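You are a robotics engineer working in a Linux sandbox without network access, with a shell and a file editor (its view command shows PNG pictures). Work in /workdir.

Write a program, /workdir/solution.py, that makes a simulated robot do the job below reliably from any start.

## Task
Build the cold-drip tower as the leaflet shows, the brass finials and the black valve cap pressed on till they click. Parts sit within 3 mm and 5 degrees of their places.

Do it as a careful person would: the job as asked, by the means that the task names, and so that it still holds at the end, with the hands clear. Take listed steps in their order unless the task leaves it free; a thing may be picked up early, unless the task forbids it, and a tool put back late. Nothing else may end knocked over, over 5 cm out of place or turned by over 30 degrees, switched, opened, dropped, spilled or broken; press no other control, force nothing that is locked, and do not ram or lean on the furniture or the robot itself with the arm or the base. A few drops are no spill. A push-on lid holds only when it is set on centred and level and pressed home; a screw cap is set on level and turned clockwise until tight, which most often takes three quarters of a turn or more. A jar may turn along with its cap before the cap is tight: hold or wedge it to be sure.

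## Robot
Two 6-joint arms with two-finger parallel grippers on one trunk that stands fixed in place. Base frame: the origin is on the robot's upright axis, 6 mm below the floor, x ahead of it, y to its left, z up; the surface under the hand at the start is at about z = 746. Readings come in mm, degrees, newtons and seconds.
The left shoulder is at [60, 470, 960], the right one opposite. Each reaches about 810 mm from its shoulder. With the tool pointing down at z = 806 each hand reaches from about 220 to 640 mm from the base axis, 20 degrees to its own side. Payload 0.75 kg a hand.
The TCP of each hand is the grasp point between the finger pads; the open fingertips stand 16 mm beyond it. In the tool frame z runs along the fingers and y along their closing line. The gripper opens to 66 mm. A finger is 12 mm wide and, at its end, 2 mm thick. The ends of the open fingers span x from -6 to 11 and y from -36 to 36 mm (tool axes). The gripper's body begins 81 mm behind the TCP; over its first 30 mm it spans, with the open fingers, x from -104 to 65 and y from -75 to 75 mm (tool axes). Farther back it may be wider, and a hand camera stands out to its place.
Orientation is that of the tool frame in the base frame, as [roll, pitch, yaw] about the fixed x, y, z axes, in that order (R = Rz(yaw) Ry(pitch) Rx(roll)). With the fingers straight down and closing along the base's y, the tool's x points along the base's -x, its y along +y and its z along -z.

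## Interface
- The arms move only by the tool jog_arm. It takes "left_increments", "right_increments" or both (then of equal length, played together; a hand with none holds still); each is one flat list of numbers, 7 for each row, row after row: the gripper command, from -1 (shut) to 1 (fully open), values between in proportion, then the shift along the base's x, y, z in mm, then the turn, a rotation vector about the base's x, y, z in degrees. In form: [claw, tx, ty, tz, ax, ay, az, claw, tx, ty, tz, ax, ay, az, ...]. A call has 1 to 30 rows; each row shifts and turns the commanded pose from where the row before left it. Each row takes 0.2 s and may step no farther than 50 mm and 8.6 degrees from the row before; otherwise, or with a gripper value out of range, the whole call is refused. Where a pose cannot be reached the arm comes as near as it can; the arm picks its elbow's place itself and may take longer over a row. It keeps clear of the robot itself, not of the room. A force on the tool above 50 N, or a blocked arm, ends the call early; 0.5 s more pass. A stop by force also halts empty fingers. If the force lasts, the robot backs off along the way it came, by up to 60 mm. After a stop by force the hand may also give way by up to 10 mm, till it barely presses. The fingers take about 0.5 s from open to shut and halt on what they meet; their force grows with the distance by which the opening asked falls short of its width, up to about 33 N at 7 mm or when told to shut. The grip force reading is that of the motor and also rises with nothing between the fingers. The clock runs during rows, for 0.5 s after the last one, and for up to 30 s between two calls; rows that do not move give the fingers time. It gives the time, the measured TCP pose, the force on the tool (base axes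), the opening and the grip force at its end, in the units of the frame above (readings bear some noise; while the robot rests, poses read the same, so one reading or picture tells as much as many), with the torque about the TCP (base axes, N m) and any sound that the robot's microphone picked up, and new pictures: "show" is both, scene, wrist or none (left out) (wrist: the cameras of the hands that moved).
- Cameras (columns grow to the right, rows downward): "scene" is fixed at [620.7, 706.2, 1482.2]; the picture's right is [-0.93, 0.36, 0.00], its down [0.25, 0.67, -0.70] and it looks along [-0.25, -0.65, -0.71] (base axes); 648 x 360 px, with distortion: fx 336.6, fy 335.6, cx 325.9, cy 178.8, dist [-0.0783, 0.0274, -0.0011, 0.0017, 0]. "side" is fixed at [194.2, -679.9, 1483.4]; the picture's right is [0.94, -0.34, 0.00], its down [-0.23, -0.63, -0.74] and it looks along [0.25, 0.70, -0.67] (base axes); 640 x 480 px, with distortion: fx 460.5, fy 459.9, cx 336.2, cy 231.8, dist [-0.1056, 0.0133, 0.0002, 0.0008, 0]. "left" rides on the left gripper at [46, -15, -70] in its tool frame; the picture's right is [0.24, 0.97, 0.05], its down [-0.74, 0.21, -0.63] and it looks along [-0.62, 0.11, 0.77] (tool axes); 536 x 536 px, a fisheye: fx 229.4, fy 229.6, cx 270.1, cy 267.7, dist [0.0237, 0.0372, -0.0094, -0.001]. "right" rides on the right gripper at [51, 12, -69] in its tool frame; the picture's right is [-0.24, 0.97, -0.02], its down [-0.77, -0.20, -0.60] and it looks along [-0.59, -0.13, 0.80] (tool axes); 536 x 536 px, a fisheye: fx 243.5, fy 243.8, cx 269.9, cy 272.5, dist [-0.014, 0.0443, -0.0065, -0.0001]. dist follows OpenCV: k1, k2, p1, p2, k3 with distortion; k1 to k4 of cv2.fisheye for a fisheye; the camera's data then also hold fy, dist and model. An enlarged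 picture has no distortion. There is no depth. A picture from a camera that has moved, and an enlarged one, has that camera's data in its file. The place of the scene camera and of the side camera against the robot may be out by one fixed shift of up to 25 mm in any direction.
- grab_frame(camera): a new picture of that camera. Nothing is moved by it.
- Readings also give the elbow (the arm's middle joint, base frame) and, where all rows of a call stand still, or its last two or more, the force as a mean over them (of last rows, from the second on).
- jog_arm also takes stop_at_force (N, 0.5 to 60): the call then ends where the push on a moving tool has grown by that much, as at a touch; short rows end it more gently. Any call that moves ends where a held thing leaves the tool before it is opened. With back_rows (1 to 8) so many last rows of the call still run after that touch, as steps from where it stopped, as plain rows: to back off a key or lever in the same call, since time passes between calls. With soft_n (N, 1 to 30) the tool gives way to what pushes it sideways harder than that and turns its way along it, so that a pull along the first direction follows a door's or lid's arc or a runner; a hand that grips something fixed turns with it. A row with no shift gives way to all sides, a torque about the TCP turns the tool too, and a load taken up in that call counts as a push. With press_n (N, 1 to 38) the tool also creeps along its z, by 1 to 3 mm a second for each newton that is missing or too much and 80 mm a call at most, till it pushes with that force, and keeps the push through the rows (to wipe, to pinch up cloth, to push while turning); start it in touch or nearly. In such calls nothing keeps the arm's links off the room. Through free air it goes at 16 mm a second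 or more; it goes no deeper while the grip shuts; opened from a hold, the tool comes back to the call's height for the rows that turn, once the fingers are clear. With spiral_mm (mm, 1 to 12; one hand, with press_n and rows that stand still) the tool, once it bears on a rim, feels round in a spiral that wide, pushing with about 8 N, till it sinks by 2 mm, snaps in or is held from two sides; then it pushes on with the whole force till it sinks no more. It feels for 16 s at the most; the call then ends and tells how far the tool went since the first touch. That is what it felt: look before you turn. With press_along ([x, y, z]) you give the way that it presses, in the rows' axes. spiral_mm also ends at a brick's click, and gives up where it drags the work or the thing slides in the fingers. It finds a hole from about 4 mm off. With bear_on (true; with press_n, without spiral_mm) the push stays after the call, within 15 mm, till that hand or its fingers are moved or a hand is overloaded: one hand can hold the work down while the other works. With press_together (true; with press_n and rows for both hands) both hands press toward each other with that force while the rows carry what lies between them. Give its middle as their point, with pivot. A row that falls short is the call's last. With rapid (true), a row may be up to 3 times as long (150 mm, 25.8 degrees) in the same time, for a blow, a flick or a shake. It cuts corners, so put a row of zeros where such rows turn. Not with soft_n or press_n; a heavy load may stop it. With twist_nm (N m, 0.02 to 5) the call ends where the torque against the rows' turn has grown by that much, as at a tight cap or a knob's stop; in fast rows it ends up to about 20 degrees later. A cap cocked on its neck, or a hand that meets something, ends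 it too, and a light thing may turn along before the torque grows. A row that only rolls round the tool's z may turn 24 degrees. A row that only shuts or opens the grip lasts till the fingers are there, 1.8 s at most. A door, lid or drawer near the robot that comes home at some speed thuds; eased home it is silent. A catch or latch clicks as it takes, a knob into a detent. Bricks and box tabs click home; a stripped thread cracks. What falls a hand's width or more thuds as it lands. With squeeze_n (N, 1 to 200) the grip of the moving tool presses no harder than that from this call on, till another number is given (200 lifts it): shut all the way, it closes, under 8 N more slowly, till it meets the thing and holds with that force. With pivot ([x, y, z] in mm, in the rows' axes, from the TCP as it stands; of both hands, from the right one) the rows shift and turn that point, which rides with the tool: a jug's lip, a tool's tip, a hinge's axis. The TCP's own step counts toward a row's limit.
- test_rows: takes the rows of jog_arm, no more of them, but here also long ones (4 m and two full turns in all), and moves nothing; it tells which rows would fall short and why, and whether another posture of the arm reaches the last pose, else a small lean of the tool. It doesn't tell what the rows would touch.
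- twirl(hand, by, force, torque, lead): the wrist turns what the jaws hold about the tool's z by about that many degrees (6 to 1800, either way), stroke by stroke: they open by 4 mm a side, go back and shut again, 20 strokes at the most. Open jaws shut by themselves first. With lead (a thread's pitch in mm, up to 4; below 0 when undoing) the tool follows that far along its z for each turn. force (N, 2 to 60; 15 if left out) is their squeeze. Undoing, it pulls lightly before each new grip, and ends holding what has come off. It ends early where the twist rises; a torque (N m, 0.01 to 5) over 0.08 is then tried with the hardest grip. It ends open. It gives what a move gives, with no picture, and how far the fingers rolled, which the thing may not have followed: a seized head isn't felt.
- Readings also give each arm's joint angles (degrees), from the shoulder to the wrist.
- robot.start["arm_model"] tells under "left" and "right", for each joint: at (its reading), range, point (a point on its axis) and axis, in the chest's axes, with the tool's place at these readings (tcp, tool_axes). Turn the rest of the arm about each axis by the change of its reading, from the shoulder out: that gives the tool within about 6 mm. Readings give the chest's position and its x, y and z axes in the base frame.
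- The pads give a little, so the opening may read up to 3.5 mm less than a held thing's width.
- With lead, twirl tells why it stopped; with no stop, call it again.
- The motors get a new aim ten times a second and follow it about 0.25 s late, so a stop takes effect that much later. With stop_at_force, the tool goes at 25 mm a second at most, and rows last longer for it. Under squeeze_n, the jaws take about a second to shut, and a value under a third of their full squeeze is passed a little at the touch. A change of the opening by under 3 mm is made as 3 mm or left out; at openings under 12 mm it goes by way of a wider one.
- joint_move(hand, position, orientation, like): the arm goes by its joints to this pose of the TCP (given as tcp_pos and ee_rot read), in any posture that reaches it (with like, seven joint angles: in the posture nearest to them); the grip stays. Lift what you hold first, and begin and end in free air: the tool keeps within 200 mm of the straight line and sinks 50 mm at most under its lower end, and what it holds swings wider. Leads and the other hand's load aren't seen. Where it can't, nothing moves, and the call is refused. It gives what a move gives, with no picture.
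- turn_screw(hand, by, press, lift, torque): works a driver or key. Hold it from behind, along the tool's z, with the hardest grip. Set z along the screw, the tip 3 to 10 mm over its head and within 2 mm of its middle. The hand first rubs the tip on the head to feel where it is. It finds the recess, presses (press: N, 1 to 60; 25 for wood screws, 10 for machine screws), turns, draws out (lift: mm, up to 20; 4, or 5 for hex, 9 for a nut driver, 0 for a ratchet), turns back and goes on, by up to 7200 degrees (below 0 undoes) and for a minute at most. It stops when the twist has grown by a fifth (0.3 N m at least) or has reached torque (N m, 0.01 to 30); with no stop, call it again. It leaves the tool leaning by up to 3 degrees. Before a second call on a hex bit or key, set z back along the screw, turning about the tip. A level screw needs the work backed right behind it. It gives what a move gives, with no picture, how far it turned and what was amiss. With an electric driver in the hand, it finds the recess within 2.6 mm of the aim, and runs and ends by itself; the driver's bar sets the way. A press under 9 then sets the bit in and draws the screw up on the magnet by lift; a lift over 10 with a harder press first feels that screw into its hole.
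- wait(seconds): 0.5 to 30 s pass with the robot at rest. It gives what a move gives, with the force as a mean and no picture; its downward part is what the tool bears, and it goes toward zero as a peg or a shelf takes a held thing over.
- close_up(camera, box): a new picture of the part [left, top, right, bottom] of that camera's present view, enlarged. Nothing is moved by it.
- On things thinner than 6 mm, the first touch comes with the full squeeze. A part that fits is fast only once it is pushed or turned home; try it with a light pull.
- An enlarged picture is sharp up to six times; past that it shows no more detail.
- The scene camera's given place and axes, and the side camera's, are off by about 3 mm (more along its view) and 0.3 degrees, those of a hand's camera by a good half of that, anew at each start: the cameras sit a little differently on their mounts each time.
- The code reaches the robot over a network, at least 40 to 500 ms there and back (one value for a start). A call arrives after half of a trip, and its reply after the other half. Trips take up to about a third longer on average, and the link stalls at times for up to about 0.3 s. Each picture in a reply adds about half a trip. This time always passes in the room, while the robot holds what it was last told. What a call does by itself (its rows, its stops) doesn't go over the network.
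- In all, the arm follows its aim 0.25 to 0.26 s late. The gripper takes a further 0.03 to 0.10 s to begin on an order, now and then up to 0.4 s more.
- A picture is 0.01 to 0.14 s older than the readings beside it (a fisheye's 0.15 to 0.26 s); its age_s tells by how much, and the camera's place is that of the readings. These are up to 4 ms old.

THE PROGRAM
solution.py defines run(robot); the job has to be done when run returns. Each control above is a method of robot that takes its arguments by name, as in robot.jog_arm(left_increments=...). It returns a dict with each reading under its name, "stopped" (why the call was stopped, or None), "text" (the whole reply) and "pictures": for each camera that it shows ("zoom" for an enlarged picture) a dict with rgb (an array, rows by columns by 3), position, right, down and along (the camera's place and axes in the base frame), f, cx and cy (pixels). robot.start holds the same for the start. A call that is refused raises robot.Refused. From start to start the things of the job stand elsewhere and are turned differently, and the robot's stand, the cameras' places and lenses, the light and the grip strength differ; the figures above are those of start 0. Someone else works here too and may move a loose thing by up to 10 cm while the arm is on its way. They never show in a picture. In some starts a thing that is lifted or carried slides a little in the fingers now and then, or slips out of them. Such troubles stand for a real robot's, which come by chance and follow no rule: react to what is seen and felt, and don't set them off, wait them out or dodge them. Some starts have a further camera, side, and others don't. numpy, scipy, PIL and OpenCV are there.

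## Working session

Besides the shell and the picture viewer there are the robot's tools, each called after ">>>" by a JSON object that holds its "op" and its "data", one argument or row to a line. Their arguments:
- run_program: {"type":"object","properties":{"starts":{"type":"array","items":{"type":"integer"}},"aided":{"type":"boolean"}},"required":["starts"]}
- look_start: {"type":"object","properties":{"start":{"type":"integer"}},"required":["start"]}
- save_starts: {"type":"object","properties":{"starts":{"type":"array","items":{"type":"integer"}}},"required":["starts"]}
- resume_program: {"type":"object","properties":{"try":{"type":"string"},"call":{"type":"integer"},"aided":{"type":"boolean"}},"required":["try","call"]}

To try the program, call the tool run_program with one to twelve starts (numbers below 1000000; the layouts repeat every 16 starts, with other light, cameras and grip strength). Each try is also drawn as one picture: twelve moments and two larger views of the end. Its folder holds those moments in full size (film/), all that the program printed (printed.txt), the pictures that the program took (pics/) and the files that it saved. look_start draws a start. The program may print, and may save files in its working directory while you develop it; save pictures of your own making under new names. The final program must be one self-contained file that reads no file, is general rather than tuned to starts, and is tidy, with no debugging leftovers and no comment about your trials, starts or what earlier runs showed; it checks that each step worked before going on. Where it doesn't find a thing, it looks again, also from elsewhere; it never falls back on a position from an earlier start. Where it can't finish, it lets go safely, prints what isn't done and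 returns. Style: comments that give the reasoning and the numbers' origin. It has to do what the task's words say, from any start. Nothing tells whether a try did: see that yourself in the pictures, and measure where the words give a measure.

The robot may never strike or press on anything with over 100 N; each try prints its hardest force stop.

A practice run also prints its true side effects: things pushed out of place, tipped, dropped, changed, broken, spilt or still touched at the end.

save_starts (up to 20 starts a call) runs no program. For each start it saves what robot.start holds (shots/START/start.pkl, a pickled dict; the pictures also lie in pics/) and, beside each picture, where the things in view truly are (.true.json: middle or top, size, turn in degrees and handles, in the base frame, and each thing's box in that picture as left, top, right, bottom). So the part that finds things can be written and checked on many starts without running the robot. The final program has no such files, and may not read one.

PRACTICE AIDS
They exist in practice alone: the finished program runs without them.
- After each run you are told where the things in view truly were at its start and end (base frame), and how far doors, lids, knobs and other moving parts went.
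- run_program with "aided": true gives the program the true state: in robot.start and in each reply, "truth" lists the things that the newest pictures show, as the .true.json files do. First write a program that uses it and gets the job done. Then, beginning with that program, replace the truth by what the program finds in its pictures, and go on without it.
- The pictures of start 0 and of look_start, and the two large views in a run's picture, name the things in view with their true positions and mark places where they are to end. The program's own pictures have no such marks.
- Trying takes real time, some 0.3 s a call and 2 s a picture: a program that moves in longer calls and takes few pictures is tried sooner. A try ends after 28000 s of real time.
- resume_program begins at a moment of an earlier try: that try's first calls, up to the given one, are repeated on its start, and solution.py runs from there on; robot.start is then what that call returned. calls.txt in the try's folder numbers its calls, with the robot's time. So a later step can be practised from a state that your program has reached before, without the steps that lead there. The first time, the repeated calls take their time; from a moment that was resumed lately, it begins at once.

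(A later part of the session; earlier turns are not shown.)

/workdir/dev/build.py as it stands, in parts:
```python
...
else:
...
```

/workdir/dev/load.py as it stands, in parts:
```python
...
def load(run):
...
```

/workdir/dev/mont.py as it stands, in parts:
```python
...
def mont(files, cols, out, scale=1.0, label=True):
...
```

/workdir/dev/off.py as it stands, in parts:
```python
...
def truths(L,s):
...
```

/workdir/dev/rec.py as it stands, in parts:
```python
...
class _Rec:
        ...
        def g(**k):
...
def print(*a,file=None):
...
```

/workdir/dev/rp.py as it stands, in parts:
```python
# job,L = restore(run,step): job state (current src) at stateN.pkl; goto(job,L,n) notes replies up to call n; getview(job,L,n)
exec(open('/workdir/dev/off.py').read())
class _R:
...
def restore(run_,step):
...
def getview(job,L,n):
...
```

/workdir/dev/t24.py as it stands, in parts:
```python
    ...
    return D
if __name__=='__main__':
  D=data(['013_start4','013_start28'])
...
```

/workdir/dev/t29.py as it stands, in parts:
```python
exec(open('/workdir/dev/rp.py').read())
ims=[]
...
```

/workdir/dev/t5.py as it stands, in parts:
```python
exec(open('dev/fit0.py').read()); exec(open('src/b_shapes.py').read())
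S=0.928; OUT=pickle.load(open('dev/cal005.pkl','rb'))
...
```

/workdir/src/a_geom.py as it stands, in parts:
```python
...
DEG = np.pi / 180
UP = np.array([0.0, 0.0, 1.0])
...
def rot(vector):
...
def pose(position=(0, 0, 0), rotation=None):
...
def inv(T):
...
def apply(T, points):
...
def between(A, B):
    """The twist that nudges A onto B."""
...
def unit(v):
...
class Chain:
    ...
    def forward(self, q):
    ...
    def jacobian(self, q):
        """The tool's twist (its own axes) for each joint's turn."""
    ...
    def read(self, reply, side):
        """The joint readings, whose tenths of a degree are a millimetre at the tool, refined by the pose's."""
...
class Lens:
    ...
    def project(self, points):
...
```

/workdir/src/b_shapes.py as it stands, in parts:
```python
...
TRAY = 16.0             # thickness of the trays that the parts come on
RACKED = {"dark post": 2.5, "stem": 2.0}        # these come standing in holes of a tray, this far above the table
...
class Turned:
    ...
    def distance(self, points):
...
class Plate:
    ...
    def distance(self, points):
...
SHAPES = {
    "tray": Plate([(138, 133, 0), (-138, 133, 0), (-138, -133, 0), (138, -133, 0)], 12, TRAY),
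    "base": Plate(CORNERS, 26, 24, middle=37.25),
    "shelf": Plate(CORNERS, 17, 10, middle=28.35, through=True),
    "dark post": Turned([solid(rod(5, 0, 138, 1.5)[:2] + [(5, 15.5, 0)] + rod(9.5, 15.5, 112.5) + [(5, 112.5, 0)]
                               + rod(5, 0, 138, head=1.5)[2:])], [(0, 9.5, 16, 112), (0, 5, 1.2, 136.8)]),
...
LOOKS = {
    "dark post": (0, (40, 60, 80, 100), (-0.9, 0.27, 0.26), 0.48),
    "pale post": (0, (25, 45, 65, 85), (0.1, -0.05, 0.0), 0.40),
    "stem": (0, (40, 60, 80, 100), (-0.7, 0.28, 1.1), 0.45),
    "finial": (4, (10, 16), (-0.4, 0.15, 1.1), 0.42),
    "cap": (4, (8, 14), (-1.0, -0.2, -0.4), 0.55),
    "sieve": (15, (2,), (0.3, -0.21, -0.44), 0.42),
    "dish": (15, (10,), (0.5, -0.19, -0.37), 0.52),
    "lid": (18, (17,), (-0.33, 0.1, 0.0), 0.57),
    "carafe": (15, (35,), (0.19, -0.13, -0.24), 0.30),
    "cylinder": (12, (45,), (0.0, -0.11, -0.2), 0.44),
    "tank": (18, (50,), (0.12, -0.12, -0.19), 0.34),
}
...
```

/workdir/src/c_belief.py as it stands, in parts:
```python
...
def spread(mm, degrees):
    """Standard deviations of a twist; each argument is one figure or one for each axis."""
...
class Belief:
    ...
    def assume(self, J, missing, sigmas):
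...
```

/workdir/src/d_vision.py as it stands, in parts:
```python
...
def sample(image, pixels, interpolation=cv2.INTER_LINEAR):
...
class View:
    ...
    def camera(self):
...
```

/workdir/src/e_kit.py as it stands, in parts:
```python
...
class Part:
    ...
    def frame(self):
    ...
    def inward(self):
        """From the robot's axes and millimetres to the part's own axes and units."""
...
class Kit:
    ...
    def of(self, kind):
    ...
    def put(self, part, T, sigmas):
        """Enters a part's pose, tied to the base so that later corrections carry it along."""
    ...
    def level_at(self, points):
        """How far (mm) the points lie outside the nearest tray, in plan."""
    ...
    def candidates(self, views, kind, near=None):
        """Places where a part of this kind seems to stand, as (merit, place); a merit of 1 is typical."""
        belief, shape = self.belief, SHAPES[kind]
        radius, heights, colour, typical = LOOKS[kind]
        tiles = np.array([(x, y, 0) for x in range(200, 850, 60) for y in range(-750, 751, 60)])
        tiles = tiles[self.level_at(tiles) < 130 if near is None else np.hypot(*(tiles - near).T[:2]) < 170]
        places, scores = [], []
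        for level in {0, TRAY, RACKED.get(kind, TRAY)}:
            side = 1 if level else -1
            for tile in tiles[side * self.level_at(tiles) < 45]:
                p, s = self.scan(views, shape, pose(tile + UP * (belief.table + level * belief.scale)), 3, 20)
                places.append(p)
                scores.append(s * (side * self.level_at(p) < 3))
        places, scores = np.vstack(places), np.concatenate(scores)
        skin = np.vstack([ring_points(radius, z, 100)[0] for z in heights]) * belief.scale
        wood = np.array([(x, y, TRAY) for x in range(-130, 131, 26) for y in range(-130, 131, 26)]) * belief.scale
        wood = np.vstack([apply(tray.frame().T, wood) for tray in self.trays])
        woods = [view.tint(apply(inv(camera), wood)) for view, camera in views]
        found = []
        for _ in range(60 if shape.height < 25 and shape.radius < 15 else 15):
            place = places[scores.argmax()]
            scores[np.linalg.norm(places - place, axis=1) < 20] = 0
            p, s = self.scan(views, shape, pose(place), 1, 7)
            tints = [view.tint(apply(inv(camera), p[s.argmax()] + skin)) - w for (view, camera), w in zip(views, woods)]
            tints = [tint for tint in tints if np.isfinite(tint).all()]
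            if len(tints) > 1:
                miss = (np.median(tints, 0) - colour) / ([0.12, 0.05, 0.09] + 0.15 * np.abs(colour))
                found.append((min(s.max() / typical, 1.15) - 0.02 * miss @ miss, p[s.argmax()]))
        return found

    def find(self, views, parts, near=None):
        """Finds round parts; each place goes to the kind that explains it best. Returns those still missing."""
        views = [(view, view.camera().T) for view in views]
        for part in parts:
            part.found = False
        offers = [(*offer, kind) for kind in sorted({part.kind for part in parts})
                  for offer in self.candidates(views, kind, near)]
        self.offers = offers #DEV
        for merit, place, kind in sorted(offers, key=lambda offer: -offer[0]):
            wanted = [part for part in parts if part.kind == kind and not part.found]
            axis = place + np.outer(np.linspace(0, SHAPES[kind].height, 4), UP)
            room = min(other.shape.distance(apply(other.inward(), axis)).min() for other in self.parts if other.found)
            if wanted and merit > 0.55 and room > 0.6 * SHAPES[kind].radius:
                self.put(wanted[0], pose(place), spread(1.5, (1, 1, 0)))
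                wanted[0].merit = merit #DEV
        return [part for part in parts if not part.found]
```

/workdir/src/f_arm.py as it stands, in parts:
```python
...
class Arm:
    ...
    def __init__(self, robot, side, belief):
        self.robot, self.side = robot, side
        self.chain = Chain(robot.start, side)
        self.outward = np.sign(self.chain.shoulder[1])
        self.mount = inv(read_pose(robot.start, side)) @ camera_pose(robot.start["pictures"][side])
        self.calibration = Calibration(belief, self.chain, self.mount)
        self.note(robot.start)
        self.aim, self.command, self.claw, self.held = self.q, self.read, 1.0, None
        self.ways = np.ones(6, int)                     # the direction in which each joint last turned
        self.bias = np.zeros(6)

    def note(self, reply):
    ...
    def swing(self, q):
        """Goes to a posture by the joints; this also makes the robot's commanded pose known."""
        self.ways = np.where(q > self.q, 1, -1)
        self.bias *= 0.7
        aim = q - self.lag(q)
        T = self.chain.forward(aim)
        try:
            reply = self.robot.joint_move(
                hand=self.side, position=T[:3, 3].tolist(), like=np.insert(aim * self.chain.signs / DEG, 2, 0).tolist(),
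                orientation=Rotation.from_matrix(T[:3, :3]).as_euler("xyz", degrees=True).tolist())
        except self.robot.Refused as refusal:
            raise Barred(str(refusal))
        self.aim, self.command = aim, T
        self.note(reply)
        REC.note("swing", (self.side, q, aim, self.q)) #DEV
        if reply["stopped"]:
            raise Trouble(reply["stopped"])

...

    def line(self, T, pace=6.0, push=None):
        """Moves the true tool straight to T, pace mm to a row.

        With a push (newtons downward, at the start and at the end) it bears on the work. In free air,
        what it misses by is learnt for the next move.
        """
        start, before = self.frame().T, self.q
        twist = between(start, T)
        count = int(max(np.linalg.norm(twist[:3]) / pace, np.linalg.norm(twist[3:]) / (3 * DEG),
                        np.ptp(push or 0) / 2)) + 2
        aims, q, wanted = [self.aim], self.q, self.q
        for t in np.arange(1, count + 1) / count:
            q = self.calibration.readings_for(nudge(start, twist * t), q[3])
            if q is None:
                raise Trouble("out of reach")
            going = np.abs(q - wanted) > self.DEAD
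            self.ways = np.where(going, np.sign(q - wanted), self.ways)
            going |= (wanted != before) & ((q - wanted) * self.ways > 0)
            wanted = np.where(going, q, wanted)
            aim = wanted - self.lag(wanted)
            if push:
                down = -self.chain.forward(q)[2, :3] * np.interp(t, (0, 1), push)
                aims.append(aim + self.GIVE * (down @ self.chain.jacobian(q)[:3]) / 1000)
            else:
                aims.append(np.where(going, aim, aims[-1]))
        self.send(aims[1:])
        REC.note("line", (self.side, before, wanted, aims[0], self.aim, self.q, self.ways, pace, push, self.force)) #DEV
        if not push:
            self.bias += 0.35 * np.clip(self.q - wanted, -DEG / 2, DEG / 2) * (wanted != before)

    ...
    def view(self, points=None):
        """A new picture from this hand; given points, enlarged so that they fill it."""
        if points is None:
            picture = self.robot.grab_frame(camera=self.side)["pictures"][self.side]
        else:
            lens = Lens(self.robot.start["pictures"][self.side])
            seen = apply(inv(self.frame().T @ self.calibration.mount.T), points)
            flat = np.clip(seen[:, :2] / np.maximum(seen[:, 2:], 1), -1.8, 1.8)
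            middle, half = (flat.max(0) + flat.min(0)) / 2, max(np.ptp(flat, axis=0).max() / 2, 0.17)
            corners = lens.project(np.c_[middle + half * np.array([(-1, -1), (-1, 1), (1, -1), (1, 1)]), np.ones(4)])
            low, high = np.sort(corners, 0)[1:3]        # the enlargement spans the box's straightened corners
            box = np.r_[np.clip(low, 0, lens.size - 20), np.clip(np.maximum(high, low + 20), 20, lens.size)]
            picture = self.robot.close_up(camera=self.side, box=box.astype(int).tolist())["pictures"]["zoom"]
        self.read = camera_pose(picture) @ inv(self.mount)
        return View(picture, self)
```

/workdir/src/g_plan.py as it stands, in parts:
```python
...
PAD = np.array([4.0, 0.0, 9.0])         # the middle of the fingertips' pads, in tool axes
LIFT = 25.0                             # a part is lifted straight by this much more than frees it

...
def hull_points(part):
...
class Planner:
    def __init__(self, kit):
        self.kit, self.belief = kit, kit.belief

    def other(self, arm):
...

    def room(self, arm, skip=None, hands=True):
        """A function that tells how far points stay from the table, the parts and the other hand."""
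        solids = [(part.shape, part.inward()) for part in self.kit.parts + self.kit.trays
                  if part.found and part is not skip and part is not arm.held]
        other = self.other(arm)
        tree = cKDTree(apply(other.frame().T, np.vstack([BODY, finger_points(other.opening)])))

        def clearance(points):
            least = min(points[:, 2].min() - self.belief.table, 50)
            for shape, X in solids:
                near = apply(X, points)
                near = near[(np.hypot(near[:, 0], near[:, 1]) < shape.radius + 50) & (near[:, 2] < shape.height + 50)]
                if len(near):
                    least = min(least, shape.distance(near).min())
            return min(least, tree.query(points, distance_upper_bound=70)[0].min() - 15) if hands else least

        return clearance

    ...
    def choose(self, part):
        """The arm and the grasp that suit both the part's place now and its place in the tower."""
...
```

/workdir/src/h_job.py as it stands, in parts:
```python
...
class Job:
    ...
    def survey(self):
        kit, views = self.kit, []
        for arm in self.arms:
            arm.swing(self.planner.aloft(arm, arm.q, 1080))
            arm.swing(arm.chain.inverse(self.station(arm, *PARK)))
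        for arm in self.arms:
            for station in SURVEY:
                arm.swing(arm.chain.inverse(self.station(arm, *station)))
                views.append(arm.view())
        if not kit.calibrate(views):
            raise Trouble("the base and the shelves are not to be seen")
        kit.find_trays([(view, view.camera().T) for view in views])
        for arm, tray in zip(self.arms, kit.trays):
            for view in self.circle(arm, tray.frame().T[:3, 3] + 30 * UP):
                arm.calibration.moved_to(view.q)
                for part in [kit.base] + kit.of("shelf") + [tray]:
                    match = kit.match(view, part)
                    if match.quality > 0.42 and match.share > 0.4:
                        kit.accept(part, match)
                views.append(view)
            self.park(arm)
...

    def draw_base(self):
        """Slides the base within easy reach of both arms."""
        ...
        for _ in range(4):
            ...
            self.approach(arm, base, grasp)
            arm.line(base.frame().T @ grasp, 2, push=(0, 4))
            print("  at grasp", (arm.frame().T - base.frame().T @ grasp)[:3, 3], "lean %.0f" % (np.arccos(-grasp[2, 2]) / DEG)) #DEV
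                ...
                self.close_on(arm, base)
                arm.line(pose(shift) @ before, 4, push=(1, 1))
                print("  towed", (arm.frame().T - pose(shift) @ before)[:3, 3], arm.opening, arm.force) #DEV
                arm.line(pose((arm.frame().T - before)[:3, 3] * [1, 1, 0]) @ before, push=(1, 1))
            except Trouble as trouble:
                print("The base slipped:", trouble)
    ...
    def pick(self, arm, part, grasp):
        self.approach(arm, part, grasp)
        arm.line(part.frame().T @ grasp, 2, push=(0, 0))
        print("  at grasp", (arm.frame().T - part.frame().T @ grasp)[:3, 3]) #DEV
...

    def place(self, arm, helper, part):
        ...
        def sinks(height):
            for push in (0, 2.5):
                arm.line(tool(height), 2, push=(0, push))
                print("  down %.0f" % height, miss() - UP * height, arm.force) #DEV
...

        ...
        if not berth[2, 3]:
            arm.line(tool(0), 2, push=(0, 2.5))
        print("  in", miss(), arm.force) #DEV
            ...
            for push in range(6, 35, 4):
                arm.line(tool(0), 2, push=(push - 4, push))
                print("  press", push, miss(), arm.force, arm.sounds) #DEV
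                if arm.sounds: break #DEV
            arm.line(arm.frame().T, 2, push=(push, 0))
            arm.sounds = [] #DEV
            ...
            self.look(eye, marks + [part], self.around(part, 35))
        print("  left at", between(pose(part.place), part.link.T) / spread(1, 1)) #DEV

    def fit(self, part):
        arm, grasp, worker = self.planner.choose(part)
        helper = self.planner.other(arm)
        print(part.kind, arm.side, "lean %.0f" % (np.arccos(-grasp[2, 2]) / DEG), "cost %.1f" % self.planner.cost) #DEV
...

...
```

View /workdir/out/m.png

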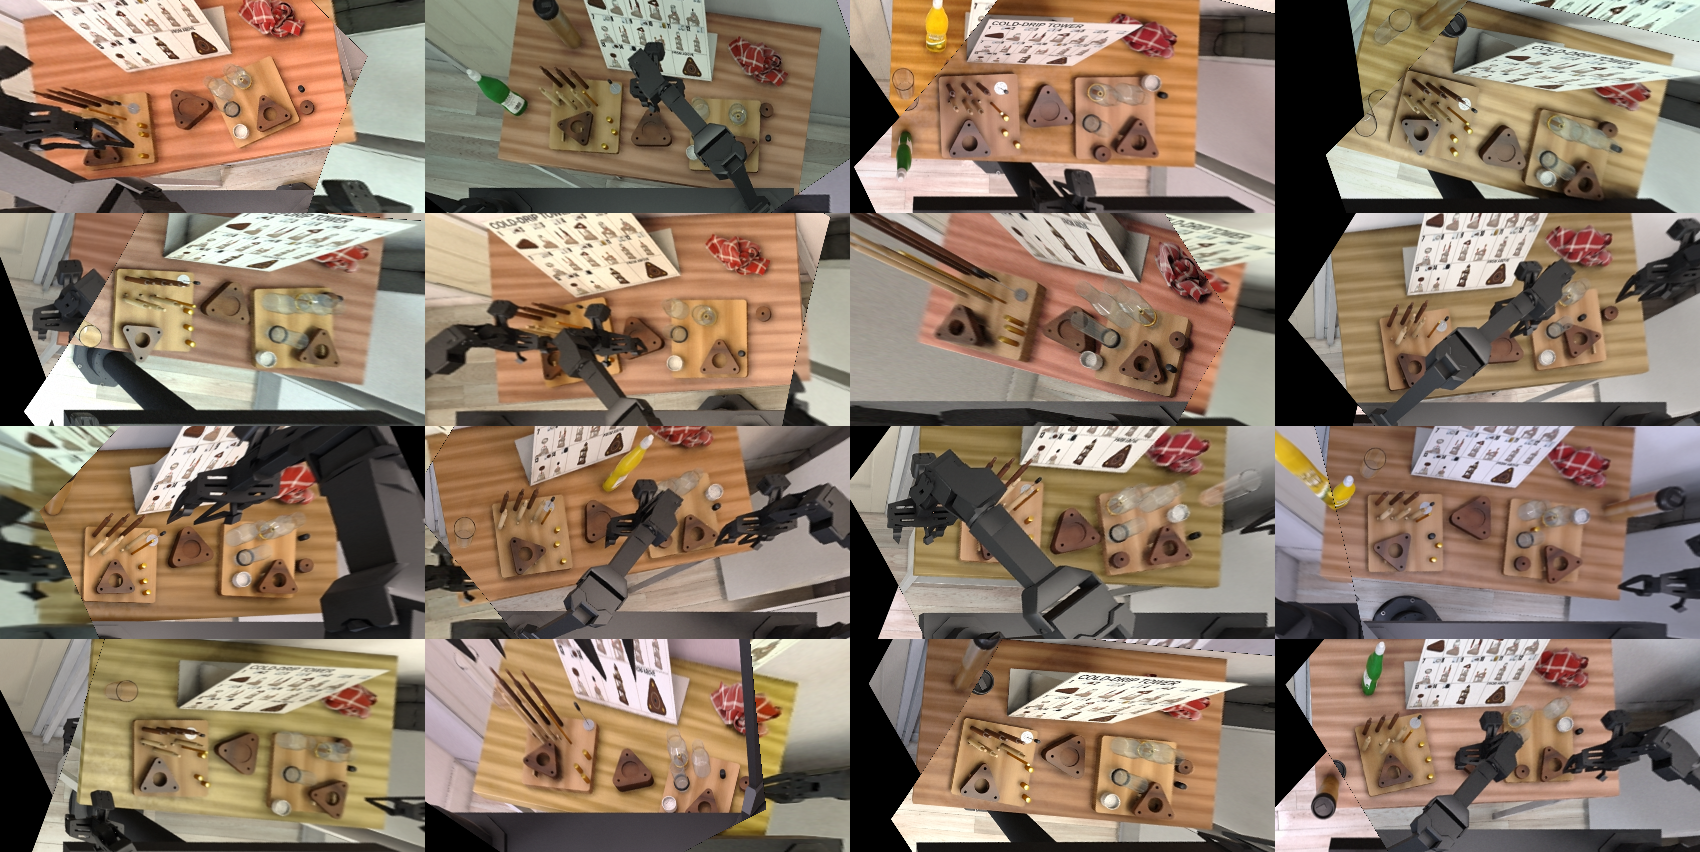

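```bash
cd /workdir
python3 - <<'EOF'
import sys; sys.path.insert(0,'/workdir/dev'); from ed import sub
sub('src/e_kit.py',"""                found.append((min(s.max() / typical""","""                self.dbg = getattr(self, "dbg", []) + [(kind, p[s.argmax()], s.max(), np.median(tints, 0))] #DEV
                found.append((min(s.max() / typical""")
EOF
cat > dev/t31.py <<'EOF'
exec(open('/workdir/dev/rp.py').read())
def survey_views(job,L):
    job.n=0; ns=[n for n,e in enumerate(L) if e[0]=='grab_frame'][:16]; return [getview(job,L,n) for n in ns]
if __name__=='__main__':
  for run_ in sys.argv[1:]:
    job,L=restore(run_,1); K=job.kit; V=survey_views(job,L); s=job.belief.scale
    tr=truths(L[:40],s); E=np.array([p.frame().T[:3,3] for p in K.of('shelf')]); G=np.array([min((T[:3,3] for k,T in tr if k=='shelf'),key=lambda x:np.linalg.norm(x-e)) for e in E])
    a=np.angle((((E-E.mean(0))@[1,1j,0])*np.conj((G-G.mean(0))@[1,1j,0])).sum()); X=pose(E.mean(0),rot(UP*a))@pose(-G.mean(0))
    K.find(V,[p for p in K.parts if p.kind in LOOKS]); o=[]
    for kind,p,sc,t in K.dbg:
        d,k=min((np.linalg.norm((X@T)[:3,3]-p),k) for k,T in tr); dd=min(np.linalg.norm(((X@T)[:3,3]-p)[:2])-SHAPES[k].radius*(.6 if k in('base','shelf') else 1) for k,T in tr)
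        o.append((kind,p,sc,t,k==kind and d<8,dd,K.level_at(p[None])[0],(p[2]-job.belief.table)/s))
    pickle.dump(o,open(f'runs/{run_}/cands.pkl','wb'))
EOF
python3 dev/t31.py 016_start0 016_start2 016_start4 012_start3 & python3 dev/t31.py 016_start5 016_start10 016_start13; wait
cat > dev/t32.py <<'EOF'
exec(open('/workdir/dev/off.py').read())
D={f.split('/')[1]:pickle.load(open(f,'rb')) for f in sorted(_g.glob('runs/*/cands.pkl'))}
for kind in LOOKS:
    T=[];F=[]
    for r,o in D.items():
        o=[c for c in o if c[0]==kind]
        if kind=='finial': t=sorted([c for c in o if c[5]>8 and c[6]<0 and c[3][2]>.4],key=lambda c:-c[2])[:3]
        elif kind=='cap': t=sorted([c for c in o if c[5]>8 and c[3][0]<-.6 and c[3][2]<0],key=lambda c:-c[2])[:1]
        else: t=[c for c in o if c[4]]
        T+=t; F+=[c for c in o if c[5]>8 and not any(np.linalg.norm(c[1]-x[1])<25 for x in t)]
    A=np.array([np.r_[c[2],c[3]] for c in T]); col=np.array(LOOKS[kind][2])
    mer=lambda c:min(c[2]/LOOKS[kind][3],1.15)-.02*(((c[3]-col)/([.12,.05,.09]+.15*abs(col)))**2).sum()
    print(kind[:6],len(A),'mean',A.mean(0),'sd',A.std(0),'min',np.sort([mer(c) for c in T])[:2],'ghost on',np.sort([mer(c) for c in F if c[6]<0])[-1:],'off',np.sort([mer(c) for c in F if c[6]>0])[-2:],'lvl %.0f'%max(c[6] for c in T))
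EOF
python3 dev/t32.py
```

```text
dark p 21 mean [ 0.51 -0.9   0.29  0.27] sd [0.05 0.12 0.03 0.08] min [0.89 0.93] ghost on [0.39] off [0.02 0.14] lvl -33
pale p 21 mean [ 0.42  0.11 -0.05 -0.02] sd [0.04 0.08 0.02 0.04] min [0.9  0.91] ghost on [0.77] off [0.38 0.41] lvl -11
stem 2 mean [ 0.53 -0.78  0.29  1.24] sd [0.02 0.06 0.01 0.19] min [1.09 1.15] ghost on [0.62] off [-0.3  -0.11] lvl -99
finial 11 mean [ 0.49 -0.01 -0.02  0.5 ] sd [0.06 0.14 0.05 0.06] min [0.62 0.64] ghost on [0.72] off [0.48 0.54] lvl -6
cap 7 mean [ 0.59 -0.91 -0.17 -0.33] sd [0.19 0.38 0.03 0.05] min [0.37 0.45] ghost on [1.05] off [0.54 1.1 ] lvl 62
sieve 7 mean [ 0.46  0.27 -0.21 -0.42] sd [0.04 0.04 0.02 0.05] min [0.94 1.  ] ghost on [0.15] off [0.67 0.68] lvl -22
dish 7 mean [ 0.61  0.45 -0.19 -0.35] sd [0.04 0.05 0.02 0.08] min [1.   1.11] ghost on [0.14] off [0.49 0.52] lvl -21
lid 7 mean [ 0.6  -0.34  0.11 -0.01] sd [0.05 0.12 0.04 0.06] min [0.83 0.92] ghost on [0.4] off [0.49 0.51] lvl 64
carafe 7 mean [ 0.28  0.16 -0.12 -0.2 ] sd [0.02 0.03 0.01 0.06] min [0.79 0.87] ghost on [0.51] off [0.77 1.03] lvl -37
cylind 7 mean [ 0.46 -0.05 -0.12 -0.2 ] sd [0.02 0.03 0.01 0.05] min [0.94 0.96] ghost on [0.33] off [0.46 0.48] lvl -27
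tank 7 mean [ 0.32  0.11 -0.11 -0.17] sd [0.03 0.04 0.01 0.04] min [0.77 0.85] ghost on [0.44] off [0.58 0.68] lvl -35
```

```bash
cd /workdir && cat > dev/t33.py <<'EOF'
exec(open('/workdir/dev/t31.py').read().split("if __name__")[0])
ims=[]
for run_ in sys.argv[1:]:
    job,L=restore(run_,1); K=job.kit; o=pickle.load(open(f'runs/{run_}/cands.pkl','rb'))
    for kind,n in (('finial',6),('cap',3)):
        print(run_,kind,*['%s %d %s;'%(apply(K.trays[int(c[1][1]<0)].inward(),c[1]).round().astype(int),100*c[2],(100*c[3]).astype(int)) for c in sorted([c for c in o if c[0]==kind and c[5]>8 and (c[3][2]>.1 if kind=='finial' else c[3][0]<-.4)],key=lambda c:-c[2])[:n]])
    job.n=0; ns=[n for n,e in enumerate(L) if e[0]=='grab_frame']
    for n in ns[10:13]:
        v=getview(job,L,n); g=np.stack(np.meshgrid(np.arange(60,-170,-1.),np.arange(-50,-180,-1.),indexing='ij'),-1); g=np.dstack([g,np.full(g.shape[:2],27)])*job.belief.scale
        ims.append(sample(v.colour,v.lens.project(apply(inv(v.camera().T)@K.trays[0].frame().T,g))).astype(np.uint8)[:,:,::-1].copy())
mont(ims,9,'out/m.png',1)
EOF
python3 dev/t33.py 016_start0 016_start4 012_start3
```

```text
016_start0 finial [ -33 -127   16] 52 [ 3 -8 39]; [   5 -125   16] 50 [-1 -3 57]; [150  -9   0] 33 [-17   8  16]; [144 118   0] 32 [-45  13  21]; [135  75  16] 31 [-14   2  15]; [132  15  16] 30 [-23   6  26];
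016_start0 cap [ -26 -202    0] 77 [-59 -19 -48]; [-211  -14    0] 32 [-175   -9  -22]; [-214   35    0] 30 [-96 -25 -45];
016_start4 finial [   5 -119   16] 54 [-4 -2 59]; [ -56 -123   16] 53 [ 1 -4 47]; [-113 -133   16] 50 [12 -5 30]; [ 220 -226    0] 31 [-60  91  14]; [-114 -140    0] 28 [-54  20  39]; [49 97 16] 27 [-51  11  22];
016_start4 cap [ 106 -176    0] 74 [-80 -17 -32]; [ 222 -226    0] 34 [-60  90  15]; [ 226 -180    0] 27 [-68  69   5];
012_start3 finial [-61 -86  16] 50 [18 -6 28]; [-110  -97   16] 49 [21 -7 20]; [ -16 -130   16] 48 [ 7 -5 47]; [ 223 -199    0] 39 [-58  84  23]; [261 -77   0] 29 [-53  76  20]; [132 122  16] 28 [-59  21  26];
012_start3 cap [  51 -182    0] 77 [-64 -19 -37]; [ 225 -201    0] 34 [-59  85  24]; [-295  -45    0] 29 [-54 -21 -42];
```

View /workdir/out/m.png

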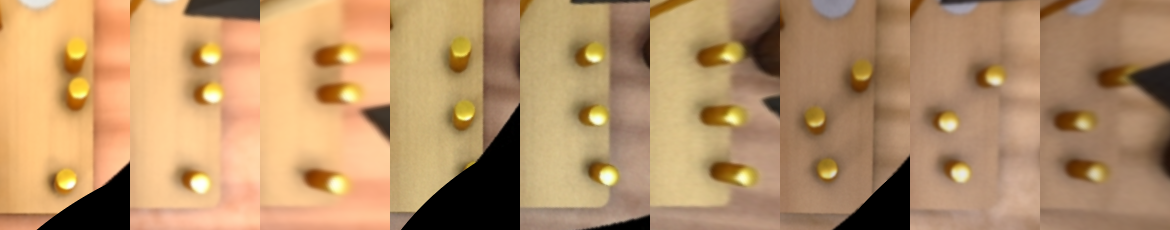

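```bash
cd /workdir && python3 - <<'EOF'
import sys; sys.path.insert(0,'/workdir/dev'); from ed import sub
sub('src/b_shapes.py','"finial": (4, (10, 16), (-0.4, 0.15, 1.1), 0.42)','"finial": (5, (0, 4), (-0.4, 0.15, 1.1), 0.5)',
'"cap": (4, (8, 14), (-1.0, -0.2, -0.4), 0.55)','"cap": (5, (2, 8), (-1.0, -0.18, -0.38), 0.7)','(-0.7, 0.28, 1.1), 0.45','(-0.75, 0.28, 1.2), 0.5','(0.5, -0.19, -0.37), 0.52','(0.47, -0.19, -0.36), 0.57','(0.19, -0.13, -0.24), 0.30','(0.17, -0.12, -0.22), 0.28','(0.12, -0.12, -0.19), 0.34','(0.12, -0.11, -0.18), 0.32')
sub('src/e_kit.py',
"""        places, scores = np.vstack(places), np.concatenate(scores)
""","""        places, scores = np.vstack(places), np.concatenate(scores)
        places, scores = places[scores > 0.4 * typical], scores[scores > 0.4 * typical]
        scores *= self.vacant(shape, places)
""",
"""        for _ in range(60 if shape.height < 25 and shape.radius < 15 else 15):
""","""        for _ in range(20):
            if not scores.any():
                break
""",
"""                found.append((min(s.max() / typical, 1.15) - 0.02 * miss @ miss, p[s.argmax()]))
        return found
""","""                merit = min(s.max() / typical, 1.15) - 0.02 * miss @ miss
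                # A tall thing beside the trays is likelier a glass or a bottle than a part that nobody has moved.
                stray = near is None and shape.height > 25 and place[2] == belief.table
                found.append((merit - 0.4 * stray, p[s.argmax()]))
        return found

    def vacant(self, shape, places):
        \"\"\"At which places the shape would not stand inside a part that is already known.\"\"\"
        axes = places[:, None] + np.outer(np.linspace(0, shape.height, 4), UP)
        return np.min([other.shape.distance(apply(other.inward(), axes)).min(1)
                       for other in self.parts if other.found], 0) > 0.6 * shape.radius
""","{0, TRAY, RACKED.get(kind, TRAY)}","(0, RACKED.get(kind, TRAY))",
("        offers = [(*offer","        return [part for part in parts if not"),'''        for small in (False, True):                     # details of the large parts would pass for small ones
            kinds = sorted({part.kind for part in parts if (part.shape.height + part.shape.radius < 40) == small})
            offers = [(*offer, kind) for kind in kinds for offer in self.candidates(views, kind, near)]
            for merit, place, kind in sorted(offers, key=lambda offer: -offer[0]):
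                wanted = [part for part in parts if part.kind == kind and not part.found]
                if wanted and merit > 0.55 and self.vacant(SHAPES[kind], place[None])[0]:
                    self.put(wanted[0], pose(place), spread(1.5, (1, 1, 0)))
''')
sub('src/f_arm.py',
('    def line','        for t in np.arange'),'''    def line(self, T, pace=6.0, push=None):
        """Moves the true tool straight to T, pace mm to a row.

        With a push (a force in newtons) the joints are sent on by as much as they yield to it. Without
        one the tool is taken to be in free air, and what it misses by is learnt for the next move.
        """
        start, before = self.frame().T, self.q
        twist = between(start, T)
        pushed, self.push = self.push, np.zeros(3) if push is None else push
        count = int(max(np.linalg.norm(twist[:3]) / pace, np.linalg.norm(twist[3:]) / (3 * DEG),
                        np.linalg.norm(self.push - pushed) / 2)) + 2
        aims, q, wanted = [self.aim], self.q, self.q
''',
"""            if push:
                down = -self.chain.forward(q)[2, :3] * np.interp(t, (0, 1), push)
                aims.append(aim + self.GIVE * (down @ self.chain.jacobian(q)[:3]) / 1000)
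""","""            if push is not None or pushed.any():
                force = (pushed + (self.push - pushed) * t) @ T[:3, :3]
                aims.append(aim + self.GIVE * (force @ self.chain.jacobian(q)[:3]) / 1000)
""","        if not push:","        if push is None:",
"        self.bias = np.zeros(6)\n","        self.bias, self.push = np.zeros(6), np.zeros(3)\n",
"        self.aim, self.command = aim, T\n","        self.aim, self.command, self.push = aim, T, np.zeros(3)\n")
sub('src/g_plan.py',
"""            least = min(points[:, 2].min() - self.belief.table, 50)
""","""            heights = points[:, 2] - self.belief.table
            least = min(heights.min(), np.maximum(heights - TALL, -self.beyond_work(points)).min(), 50)
""",
"    def room(",'''    def beyond_work(self, points):
        """How far the points lie past the outer and far ends of the work, where other things stand."""
        return np.max([points @ way - limit for way, limit in self.bounds], 0)

    def mark_out(self):
        """The work reaches to a little past the trays, and to a hand's width past any part beside them."""
        left, right = (tray.frame().T[:3, 3] for tray in self.kit.trays)
        along = unit((left - right) * [1, 1, 0])
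        edges = np.vstack([apply(tray.frame().T, hull_points(tray)) for tray in self.kit.trays])
        parts = np.array([part.frame().T[:3, 3] for part in self.kit.parts if part.found and not part.holder])
        self.bounds = [(way, max((edges @ way).max() + 50, (parts @ way).max() + 110, limit))
                       for way, (_, limit) in zip((along, -along, np.cross(along, UP)), self.bounds)]

    def room(''',"        self.kit, self.belief = kit, kit.belief\n","        self.kit, self.belief, self.bounds = kit, kit.belief, [(UP, 0)] * 3\n",
"LIFT = 25.0 ","TALL = 250.0                            # height of a bottle that may stand beside the work\nLIFT = 25.0 ")
sub('src/h_job.py',
"        for arm, tray in zip(self.arms, kit.trays):\n","        self.planner.mark_out()\n        for arm, tray in zip(self.arms, kit.trays):\n",
"        arm, grasp, worker = self.planner.choose(part)\n","        self.planner.mark_out()\n        arm, grasp, worker = self.planner.choose(part)\n",
"2, push=(0, 4))","2, push=-4 * UP)",
("                arm.line(pose(shift) @ before, 4","            except Trouble"),"""                self.drag(arm, pose(shift) @ before)
""",
"    def draw_base",'''    def drag(self, arm, goal):
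        """Short strokes, each pulling harder by as much as the last fell behind."""
        pull = 2.0
        for _ in range(12):
            left = (goal - arm.frame().T)[:3, 3] * [1, 1, 0]
            if np.linalg.norm(left) < 6 or pull > 14:
                break
            aim = pose(-unit(left) * max(np.linalg.norm(left) - 25, 0)) @ goal
            arm.line(aim, 4, push=pull * unit(left))
            pull += 0.3 * (aim - arm.frame().T)[:3, 3] @ unit(left)
            print("  towed", (arm.frame().T - aim)[:3, 3], "%.1f" % pull, arm.opening, arm.force) #DEV
        arm.line(arm.frame().T, push=0 * UP)

    def draw_base''',
"2, push=(0, 0))","2, push=0 * UP)","push=(0, push))","push=-push * UP)","push=(0, 2.5))","push=-2.5 * UP)","push=(push - 4, push))","push=-push * UP)","push=(push, 0))","push=0 * UP)",
"""        print("  left at", between(pose(part.place), part.link.T) / spread(1, 1)) #DEV
""","""        off = between(pose(part.place), part.link.T)
        print("  left at", off / spread(1, 1)) #DEV
        self.belief.assume(part.link.frame().J, -off, spread((0.3, 0.3, 0.7), 0.15))
""")
EOF
python3 dev/t31.py 016_start0 016_start2 016_start4 012_start3 & python3 dev/t31.py 016_start5 016_start10 016_start13; wait; python3 dev/t32.py | grep -e fini -e cap -e stem -e pale
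```

```text
pale p 21 mean [ 0.42  0.11 -0.05 -0.02] sd [0.04 0.08 0.02 0.04] min [0.9  0.91] ghost on [0.77] off [0.41 0.5 ] lvl -11
stem 7 mean [ 0.5  -0.78  0.3   1.22] sd [0.03 0.06 0.02 0.18] min [0.85 0.96] ghost on [0.42] off [-0.27  0.26] lvl -98
finial 21 mean [ 0.51 -0.66  0.23  0.97] sd [0.03 0.22 0.09 0.25] min [0.73 0.75] ghost on [0.42] off [0.32 0.36] lvl -9
cap 6 mean [ 0.72 -0.83 -0.18 -0.36] sd [0.07 0.13 0.   0.06] min [0.83 0.93] ghost on [1.02] off [0.35 0.36] lvl 57
```

```bash
cd /workdir && python3 - <<'EOF'
import sys; sys.path.insert(0,'/workdir/dev'); from ed import sub
sub('src/b_shapes.py','(-0.4, 0.15, 1.1), 0.5','(-0.65, 0.23, 1.0), 0.5','(-1.0, -0.18, -0.38)','(-0.8, -0.18, -0.36)')
EOF
python3 dev/build.py
```

```text
(no output)
```

>>> {"op": "run_program", "data": {
  "starts": [0,2,10,13],
  "aided": true
}}

```text
start 0: the program ran to its end; ended at 1012 s after 598 calls; force stops 0; side effects: tower finial is still touched; picture: runs/017_start0/film.png
truly, at the start (base frame, mm): drip tower base middle [481.0, 73.0, 757.0], turned 71.0 degrees; dark post middle [501.0, 466.0, 813.0], turned 48.0 degrees; pale post middle [427.0, 460.0, 815.0], turned 156.0 degrees; dark post middle [507.0, 415.0, 813.0], turned -68.0 degrees; pale post middle [443.0, 390.0, 815.0], turned 86.0 degrees; dark post middle [513.0, 364.0, 813.0], turned 170.0 degrees; pale post middle [435.0, 350.0, 815.0], turned -112.0 degrees; tower shelf middle [336.0, 385.0, 777.0], turned -83.0 degrees; tower shelf middle [478.0, -255.0, 777.0], turned -66.0 degrees; drip carafe middle [556.0, -80.0, 797.0], turned -130.0 degrees; grounds cylinder middle [483.0, -114.0, 793.0], turned -163.0 degrees; drip sieve middle [495.0, 282.0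, 787.0], turned -176.0 degrees; shower dish middle [401.0, -145.0, 769.0], turned 62.0 degrees; water tank middle [592.0, -157.0, 800.0], turned 13.0 degrees; valve stem middle [454.0, 315.0, 803.0], turned 12.0 degrees; tank lid middle [500.0, -391.0, 754.0], turned 46.0 degrees
truly, at the end (base frame, mm): drip tower base middle [378.0, 34.0, 757.0], turned 71.0 degrees; dark post middle [438.0, 70.0, 817.0], turned 1.0 degrees; pale post middle [404.0, -31.0, 920.0], turned 108.0 degrees; dark post middle [334.0, 48.0, 817.0], turned -122.0 degrees; pale post middle [438.0, 70.0, 920.0], turned 51.0 degrees; dark post middle [405.0, -31.0, 817.0], turned 129.0 degrees; pale post middle [334.0, 48.0, 920.0], turned -154.0 degrees; tower shelf middle [396.0, 14.0, 861.0], turned -168.0 degrees; tower shelf middle [403.0, 40.0, 958.0], turned -48.0 degrees; drip carafe middle [393.0, 30.0, 801.0], turned -112.0 degrees; grounds cylinder middle [393.0, 29.0, 883.0], turned -147.0 degrees; drip sieve middle [394.0, 29.0, 881.0], turned 144.0 degrees; shower dish middle [392.0, 28.0, 918.0], turned 84.0 degrees; water tank middle [594.0, -218.0, 800.0], turned 13.0 degrees; valve stem middle [454.0, 315.0, 803.0], turned 12.0 degrees; tank lid middle [500.0, -391.0, 754.0], turned 46.0 degrees
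Trouble('still held')
step 15 real 1450

start 2: the program ran to its end; ended at 86 s after 44 calls; force stops 0; side effects: none; picture: runs/017_start2/film.png
truly, at the start (base frame, mm): drip tower base middle [520.0, 74.0, 748.0], turned -85.0 degrees; dark post middle [597.0, 464.0, 812.0], turned 163.0 degrees; pale post middle [545.0, 451.0, 815.0], turned 127.0 degrees; dark post middle [599.0, 406.0, 812.0], turned -108.0 degrees; pale post middle [535.0, 403.0, 815.0], turned -109.0 degrees; dark post middle [601.0, 347.0, 812.0], turned -23.0 degrees; pale post middle [533.0, 366.0, 815.0], turned -100.0 degrees; tower shelf middle [400.0, 387.0, 770.0], turned -88.0 degrees; tower shelf middle [402.0, -259.0, 770.0], turned -95.0 degrees; drip carafe middle [571.0, -214.0, 794.0], turned 136.0 degrees; grounds cylinder middle [456.0, -82.0, 790.0], turned 98.0 degrees; drip sieve middle [588.0, 260.0, 783.0], turned 18.0 degrees; shower dish middle [610.0, -317.0, 762.0], turned -27.0 degrees; water tank middle [574.0, -104.0, 798.0], turned -66.0 degrees; valve stem middle [528.0, 296.0, 800.0], turned 76.0 degrees; tank lid middle [336.0, -128.0, 761.0], turned -130.0 degrees
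truly, at the end (base frame, mm): drip tower base middle [440.0, 77.0, 748.0], turned -81.0 degrees; dark post middle [597.0, 464.0, 812.0], turned 163.0 degrees; pale post middle [545.0, 451.0, 815.0], turned 127.0 degrees; dark post middle [599.0, 406.0, 812.0], turned -108.0 degrees; pale post middle [535.0, 403.0, 815.0], turned -109.0 degrees; dark post middle [601.0, 347.0, 812.0], turned -23.0 degrees; pale post middle [533.0, 366.0, 815.0], turned -100.0 degrees; tower shelf middle [400.0, 387.0, 770.0], turned -88.0 degrees; tower shelf middle [402.0, -259.0, 770.0], turned -95.0 degrees; drip carafe middle [571.0, -214.0, 794.0], turned 136.0 degrees; grounds cylinder middle [456.0, -82.0, 790.0], turned 98.0 degrees; drip sieve middle [588.0, 260.0, 783.0], turned 18.0 degrees; shower dish middle [610.0, -317.0, 762.0], turned -27.0 degrees; water tank middle [574.0, -104.0, 798.0], turned -66.0 degrees; valve stem middle [528.0, 296.0, 800.0], turned 76.0 degrees; tank lid middle [336.0, -128.0, 761.0], turned -130.0 degrees
Trouble('it is not where it was')
step 0 real 130

start 10: the program ran to its end; ended at 755 s after 463 calls; force stops 0; side effects: tower high is still touched; picture: runs/017_start10/film.png
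truly, at the start (base frame, mm): drip tower base middle [515.0, -5.0, 748.0], turned -77.0 degrees; dark post middle [678.0, 383.0, 812.0], turned -59.0 degrees; pale post middle [603.0, 412.0, 815.0], turned 88.0 degrees; dark post middle [675.0, 324.0, 812.0], turned -14.0 degrees; pale post middle [615.0, 299.0, 815.0], turned 153.0 degrees; dark post middle [672.0, 265.0, 812.0], turned 20.0 degrees; pale post middle [586.0, 255.0, 815.0], turned 112.0 degrees; tower shelf middle [488.0, 327.0, 771.0], turned -49.0 degrees; tower shelf middle [448.0, -348.0, 771.0], turned -82.0 degrees; drip carafe middle [615.0, -293.0, 794.0], turned -108.0 degrees; grounds cylinder middle [489.0, -161.0, 790.0], turned -119.0 degrees; drip sieve middle [666.0, 174.0, 783.0], turned 112.0 degrees; shower dish middle [568.0, -398.0, 762.0], turned 30.0 degrees; water tank middle [597.0, -154.0, 798.0], turned 60.0 degrees; valve stem middle [594.0, 221.0, 801.0], turned -130.0 degrees; tank lid middle [391.0, -175.0, 761.0], turned -171.0 degrees
truly, at the end (base frame, mm): drip tower base middle [482.0, 15.0, 748.0], turned -70.0 degrees; dark post middle [532.0, 34.0, 817.0], turned -111.0 degrees; pale post middle [411.0, 55.0, 936.0], turned 44.0 degrees; dark post middle [452.0, -60.0, 817.0], turned -65.0 degrees; pale post middle [532.0, 35.0, 936.0], turned 127.0 degrees; dark post middle [411.0, 55.0, 817.0], turned -3.0 degrees; pale post middle [586.0, 256.0, 851.0], turned 111.0 degrees; tower shelf middle [482.0, 16.0, 868.0], turned -70.0 degrees; tower shelf middle [448.0, -348.0, 771.0], turned -82.0 degrees; drip carafe middle [465.0, 10.0, 798.0], turned -80.0 degrees; grounds cylinder middle [465.0, 11.0, 894.0], turned -103.0 degrees; drip sieve middle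 [465.0, 12.0, 891.0], turned 63.0 degrees; shower dish middle [464.0, 11.0, 935.0], turned 52.0 degrees; water tank middle [597.0, -154.0, 798.0], turned 60.0 degrees; valve stem middle [594.0, 221.0, 801.0], turned -130.0 degrees; tank lid middle [391.0, -175.0, 761.0], turned -171.0 degrees
Trouble('still held')
step 11 real 927

start 13: the program ran to its end; ended at 900 s after 530 calls; force stops 0; side effects: none; picture: runs/017_start13/film.png
truly, at the start (base frame, mm): drip tower base middle [433.0, 9.0, 746.0], turned -78.0 degrees; dark post middle [613.0, 381.0, 801.0], turned 11.0 degrees; pale post middle [568.0, 374.0, 804.0], turned 179.0 degrees; dark post middle [608.0, 330.0, 801.0], turned -156.0 degrees; pale post middle [540.0, 350.0, 804.0], turned 172.0 degrees; dark post middle [602.0, 280.0, 801.0], turned 9.0 degrees; pale post middle [548.0, 309.0, 804.0], turned 150.0 degrees; tower shelf middle [457.0, 322.0, 765.0], turned -115.0 degrees; tower shelf middle [272.0, -289.0, 765.0], turned -104.0 degrees; drip carafe middle [424.0, -273.0, 785.0], turned -133.0 degrees; grounds cylinder middle [358.0, -197.0, 782.0], turned 170.0 degrees; drip sieve middle [602.0, 173.0, 776.0], turned -49.0 degrees; shower dish middle [280.0, -149.0, 758.0], turned 18.0 degrees; water tank middle [450.0, -191.0, 789.0], turned -118.0 degrees; valve stem middle [533.0, 245.0, 791.0], turned 132.0 degrees; tank lid middle [377.0, -444.0, 742.0], turned 106.0 degrees
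truly, at the end (base frame, mm): drip tower base middle [391.0, 22.0, 746.0], turned -80.0 degrees; dark post middle [337.0, 67.0, 805.0], turned -35.0 degrees; pale post middle [356.0, -37.0, 908.0], turned 141.0 degrees; dark post middle [355.0, -38.0, 805.0], turned 159.0 degrees; pale post middle [337.0, 67.0, 908.0], turned 132.0 degrees; dark post middle [437.0, 30.0, 805.0], turned -21.0 degrees; pale post middle [437.0, 30.0, 908.0], turned 100.0 degrees; tower shelf middle [372.0, 6.0, 849.0], turned 160.0 degrees; tower shelf middle [272.0, -289.0, 765.0], turned -104.0 degrees; drip carafe middle [377.0, 20.0, 789.0], turned -104.0 degrees; grounds cylinder middle [377.0, 20.0, 872.0], turned -175.0 degrees; drip sieve middle [377.0, 20.0, 869.0], turned -85.0 degrees; shower dish middle [377.0, 20.0, 907.0], turned 20.0 degrees; water tank middle [450.0, -191.0, 789.0], turned -118.0 degrees; valve stem middle [533.0, 245.0, 791.0], turned 132.0 degrees; tank lid middle [377.0, -444.0, 742.0], turned 106.0 degrees
KeyError('shelf')
step 12 real 1047
```

```bash
cd /workdir; grep -h -e 'left at' -e stuck -e lean runs/017_start0/trace.txt | tr '\n' ' ' | sed 's/  */ /g; s/left at//g'; echo; sed -n '/step 13/,$p' runs/017_start0/trace.txt | grep -v -e '^  File' -e '~~' -e '^    ' | cut -c1-170 | head -120 | awk 'NR<40 || /press|stuck|==|left at|seated|Trouble|finial/'
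```

```text
 at grasp [ 0.9 -0.2 1. ] lean 30 carafe right lean 30 cost 0.7  [ 1.3 -0.2 0.7 -0.1 -0.1 0. ] dark post left lean 15 cost 1.0  [ 0.2 0.2 -1.8 -0. -0. 0. ] dark post left lean 15 cost 1.0 stuck dark post [ 2.1 -1.9 -2.4]  [ 0. 0.4 -1.9 -0. 0. 0. ] dark post left lean 25 cost 1.0  [-0. 0. -2. 0.1 -0. 0. ] shelf left lean 30 cost 0.7  [-0.2 -0.1 -1.6 -0. 0.1 0.8] cylinder right lean 25 cost 0.6  [ 0.3 -0.7 -1.4 -0.4 -0.1 0. ] sieve left lean 10 cost 2.9  [ 1.1 -0.4 -0.1 -0.1 -0.1 0. ] dish right lean 20 cost 0.7  [-0.9 -0.6 -1. -0.2 0.1 0. ] pale post left lean 20 cost 0.8  [ 0.6 1.4 -2.2 -0.1 0. 0. ] pale post left lean 20 cost 0.6  [-0.9 1.3 -1.7 0. -0.2 0. ] pale post left lean 20 cost 0.8  [ 0. 0.7 -2.3 0.1 -0. 0. ] shelf right lean 30 cost 0.2  [-0.4 1.1 -1.9 0.1 0. 0. ] finial left lean 15 cost 1.3  [ 0.3 0.7 -0.5 0.1 -0.4 0. ] finial left lean 5 cost 1.2  [-0.4 1.2 -0.1 -0.1 0.4 0. ] finial left lean 35 cost 1.9 
== step 13 call 501
finial left lean 15 cost 1.3
   #504 l fini q83 s100 u0 d1.5
   #507 l fini q63 s100 u11 d1.5
  at grasp [0.6 0.  0.2]
  opening 18.4 of 19.4
   #513 l fini q85 s56 u0 d1.6
   #516 l shel q85 s28 u0 d0.6, pale q87 s34 u1 d0.2, fini q78 s61 u0 d1.7
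   #517 r shel q87 s21 u1 d0.7, pale q88 s13 u4 d0.4, fini q90 s44 u4 d0.7
  miss [-1.6 -0.9 27.2] tilt [ 2.2 -0.6]
   #519 l shel q86 s17 u0 d0.2, pale q79 s29 u0 d0.1, fini q70 s54 u1 d0.9
   #520 r shel q84 s25 u1 d0.2, pale q91 s14 u0 d0.1, fini q90 s40 u1 d0.6
  miss [1.2 0.6 8.4] tilt [-0.3 -0.5]
  near [-0.7 -0.4  0.3]
  down 7 [-0.9 -0.7  0.5] [ 3.9 -3.1 -1. ]
  down 0 [-1.3  0.7 -0.2] [-1.6  2.8  0.5]
  in [-0.3  0.3 -0.7] [-0.2 -0.3  3.8]
  press 6 [ 0.3 -0.1 -0.8] [-2.7  1.7  5.8] []
  press 10 [-1.2  1.5 -0.7] [ 3.6 -3.2  9.1] []
  press 14 [-1.7  0.7 -0.4] [ 3.  -2.8  9.4] []
  press 18 [ 0.2 -0.5 -6.1] [-2.8  3.7 13.8] []
  press 22 [-1.2  0.9 -6.1] [ 3.9 -3.6 13.6] []
  press 26 [-1.7  1.5 -6.2] [ 4.3 -3.4 18.5] []
  press 30 [-2.   1.6 -6.2] [ 0.1  0.3 16.2] []
  press 34 [-1.9  1.2 -6.2] [ 0.3  1.  19. ] []
   #535 r shel q88 s23 u4 d0.3, pale q0 s3 u0 d0.0!, fini q0 s8 u0 d0.0!
  seated [-0.8  0.2 -3.8]
   #539 r shel q88 s26 u0 d0.3, pale q0 s4 u0 d0.0!, fini q69 s100 u1 d0.9
   #540 l shel q88 s20 u0 d0.2, pale q86 s29 u9 d0.7, fini q80 s100 u2 d0.4
  left at [ 0.3  0.7 -0.5  0.1 -0.4  0. ]
== step 14 call 540
finial left lean 5 cost 1.2
   #544 l fini q85 s100 u0 d1.3
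   #547 l fini q85 s100 u1 d0.5
  at grasp [ 1.5 -1.   1. ]
  opening 18.4 of 19.4
   #553 l fini q88 s65 u0 d1.0
   #556 l shel q76 s32 u0 d0.3, pale q86 s53 u10 d0.3, fini q85 s64 u0 d0.4
   #557 r shel q83 s58 u1 d0.8, pale q79 s18 u8 d0.4, fini q93 s33 u0 d0.8
  press 6 [-0.9  1.2  0.5] [-1.4  2.5 -2.2] []
  press 10 [ 0.3 -1.1 -0.9] [-2.7  2.8  9.7] []
  press 14 [-0.4  0.6 -0.7] [ 0.7 -1.1  9.2] []
  press 18 [-0.  -1.3 -4.4] [-2.2  3.4 15.1] []
  press 22 [-0.7 -0.1 -4.4] [ 3.2 -3.2 14.4] []
  press 26 [-0.8 -0.  -4.5] [-0.7  0.5 13.1] []
  press 30 [-1.   0.2 -4.6] [ 2.  -2.3 21.5] []
  press 34 [-1.6  1.  -4.5] [-1.7  2.2 19. ] []
  seated [-0.4  0.1 -3.6]
  left at [-0.4  1.2 -0.1 -0.1  0.4  0. ]
== step 15 call 580
finial left lean 35 cost 1.9
finial it found no way there; nothing moved 598
<run_path>.Trouble: still held
```

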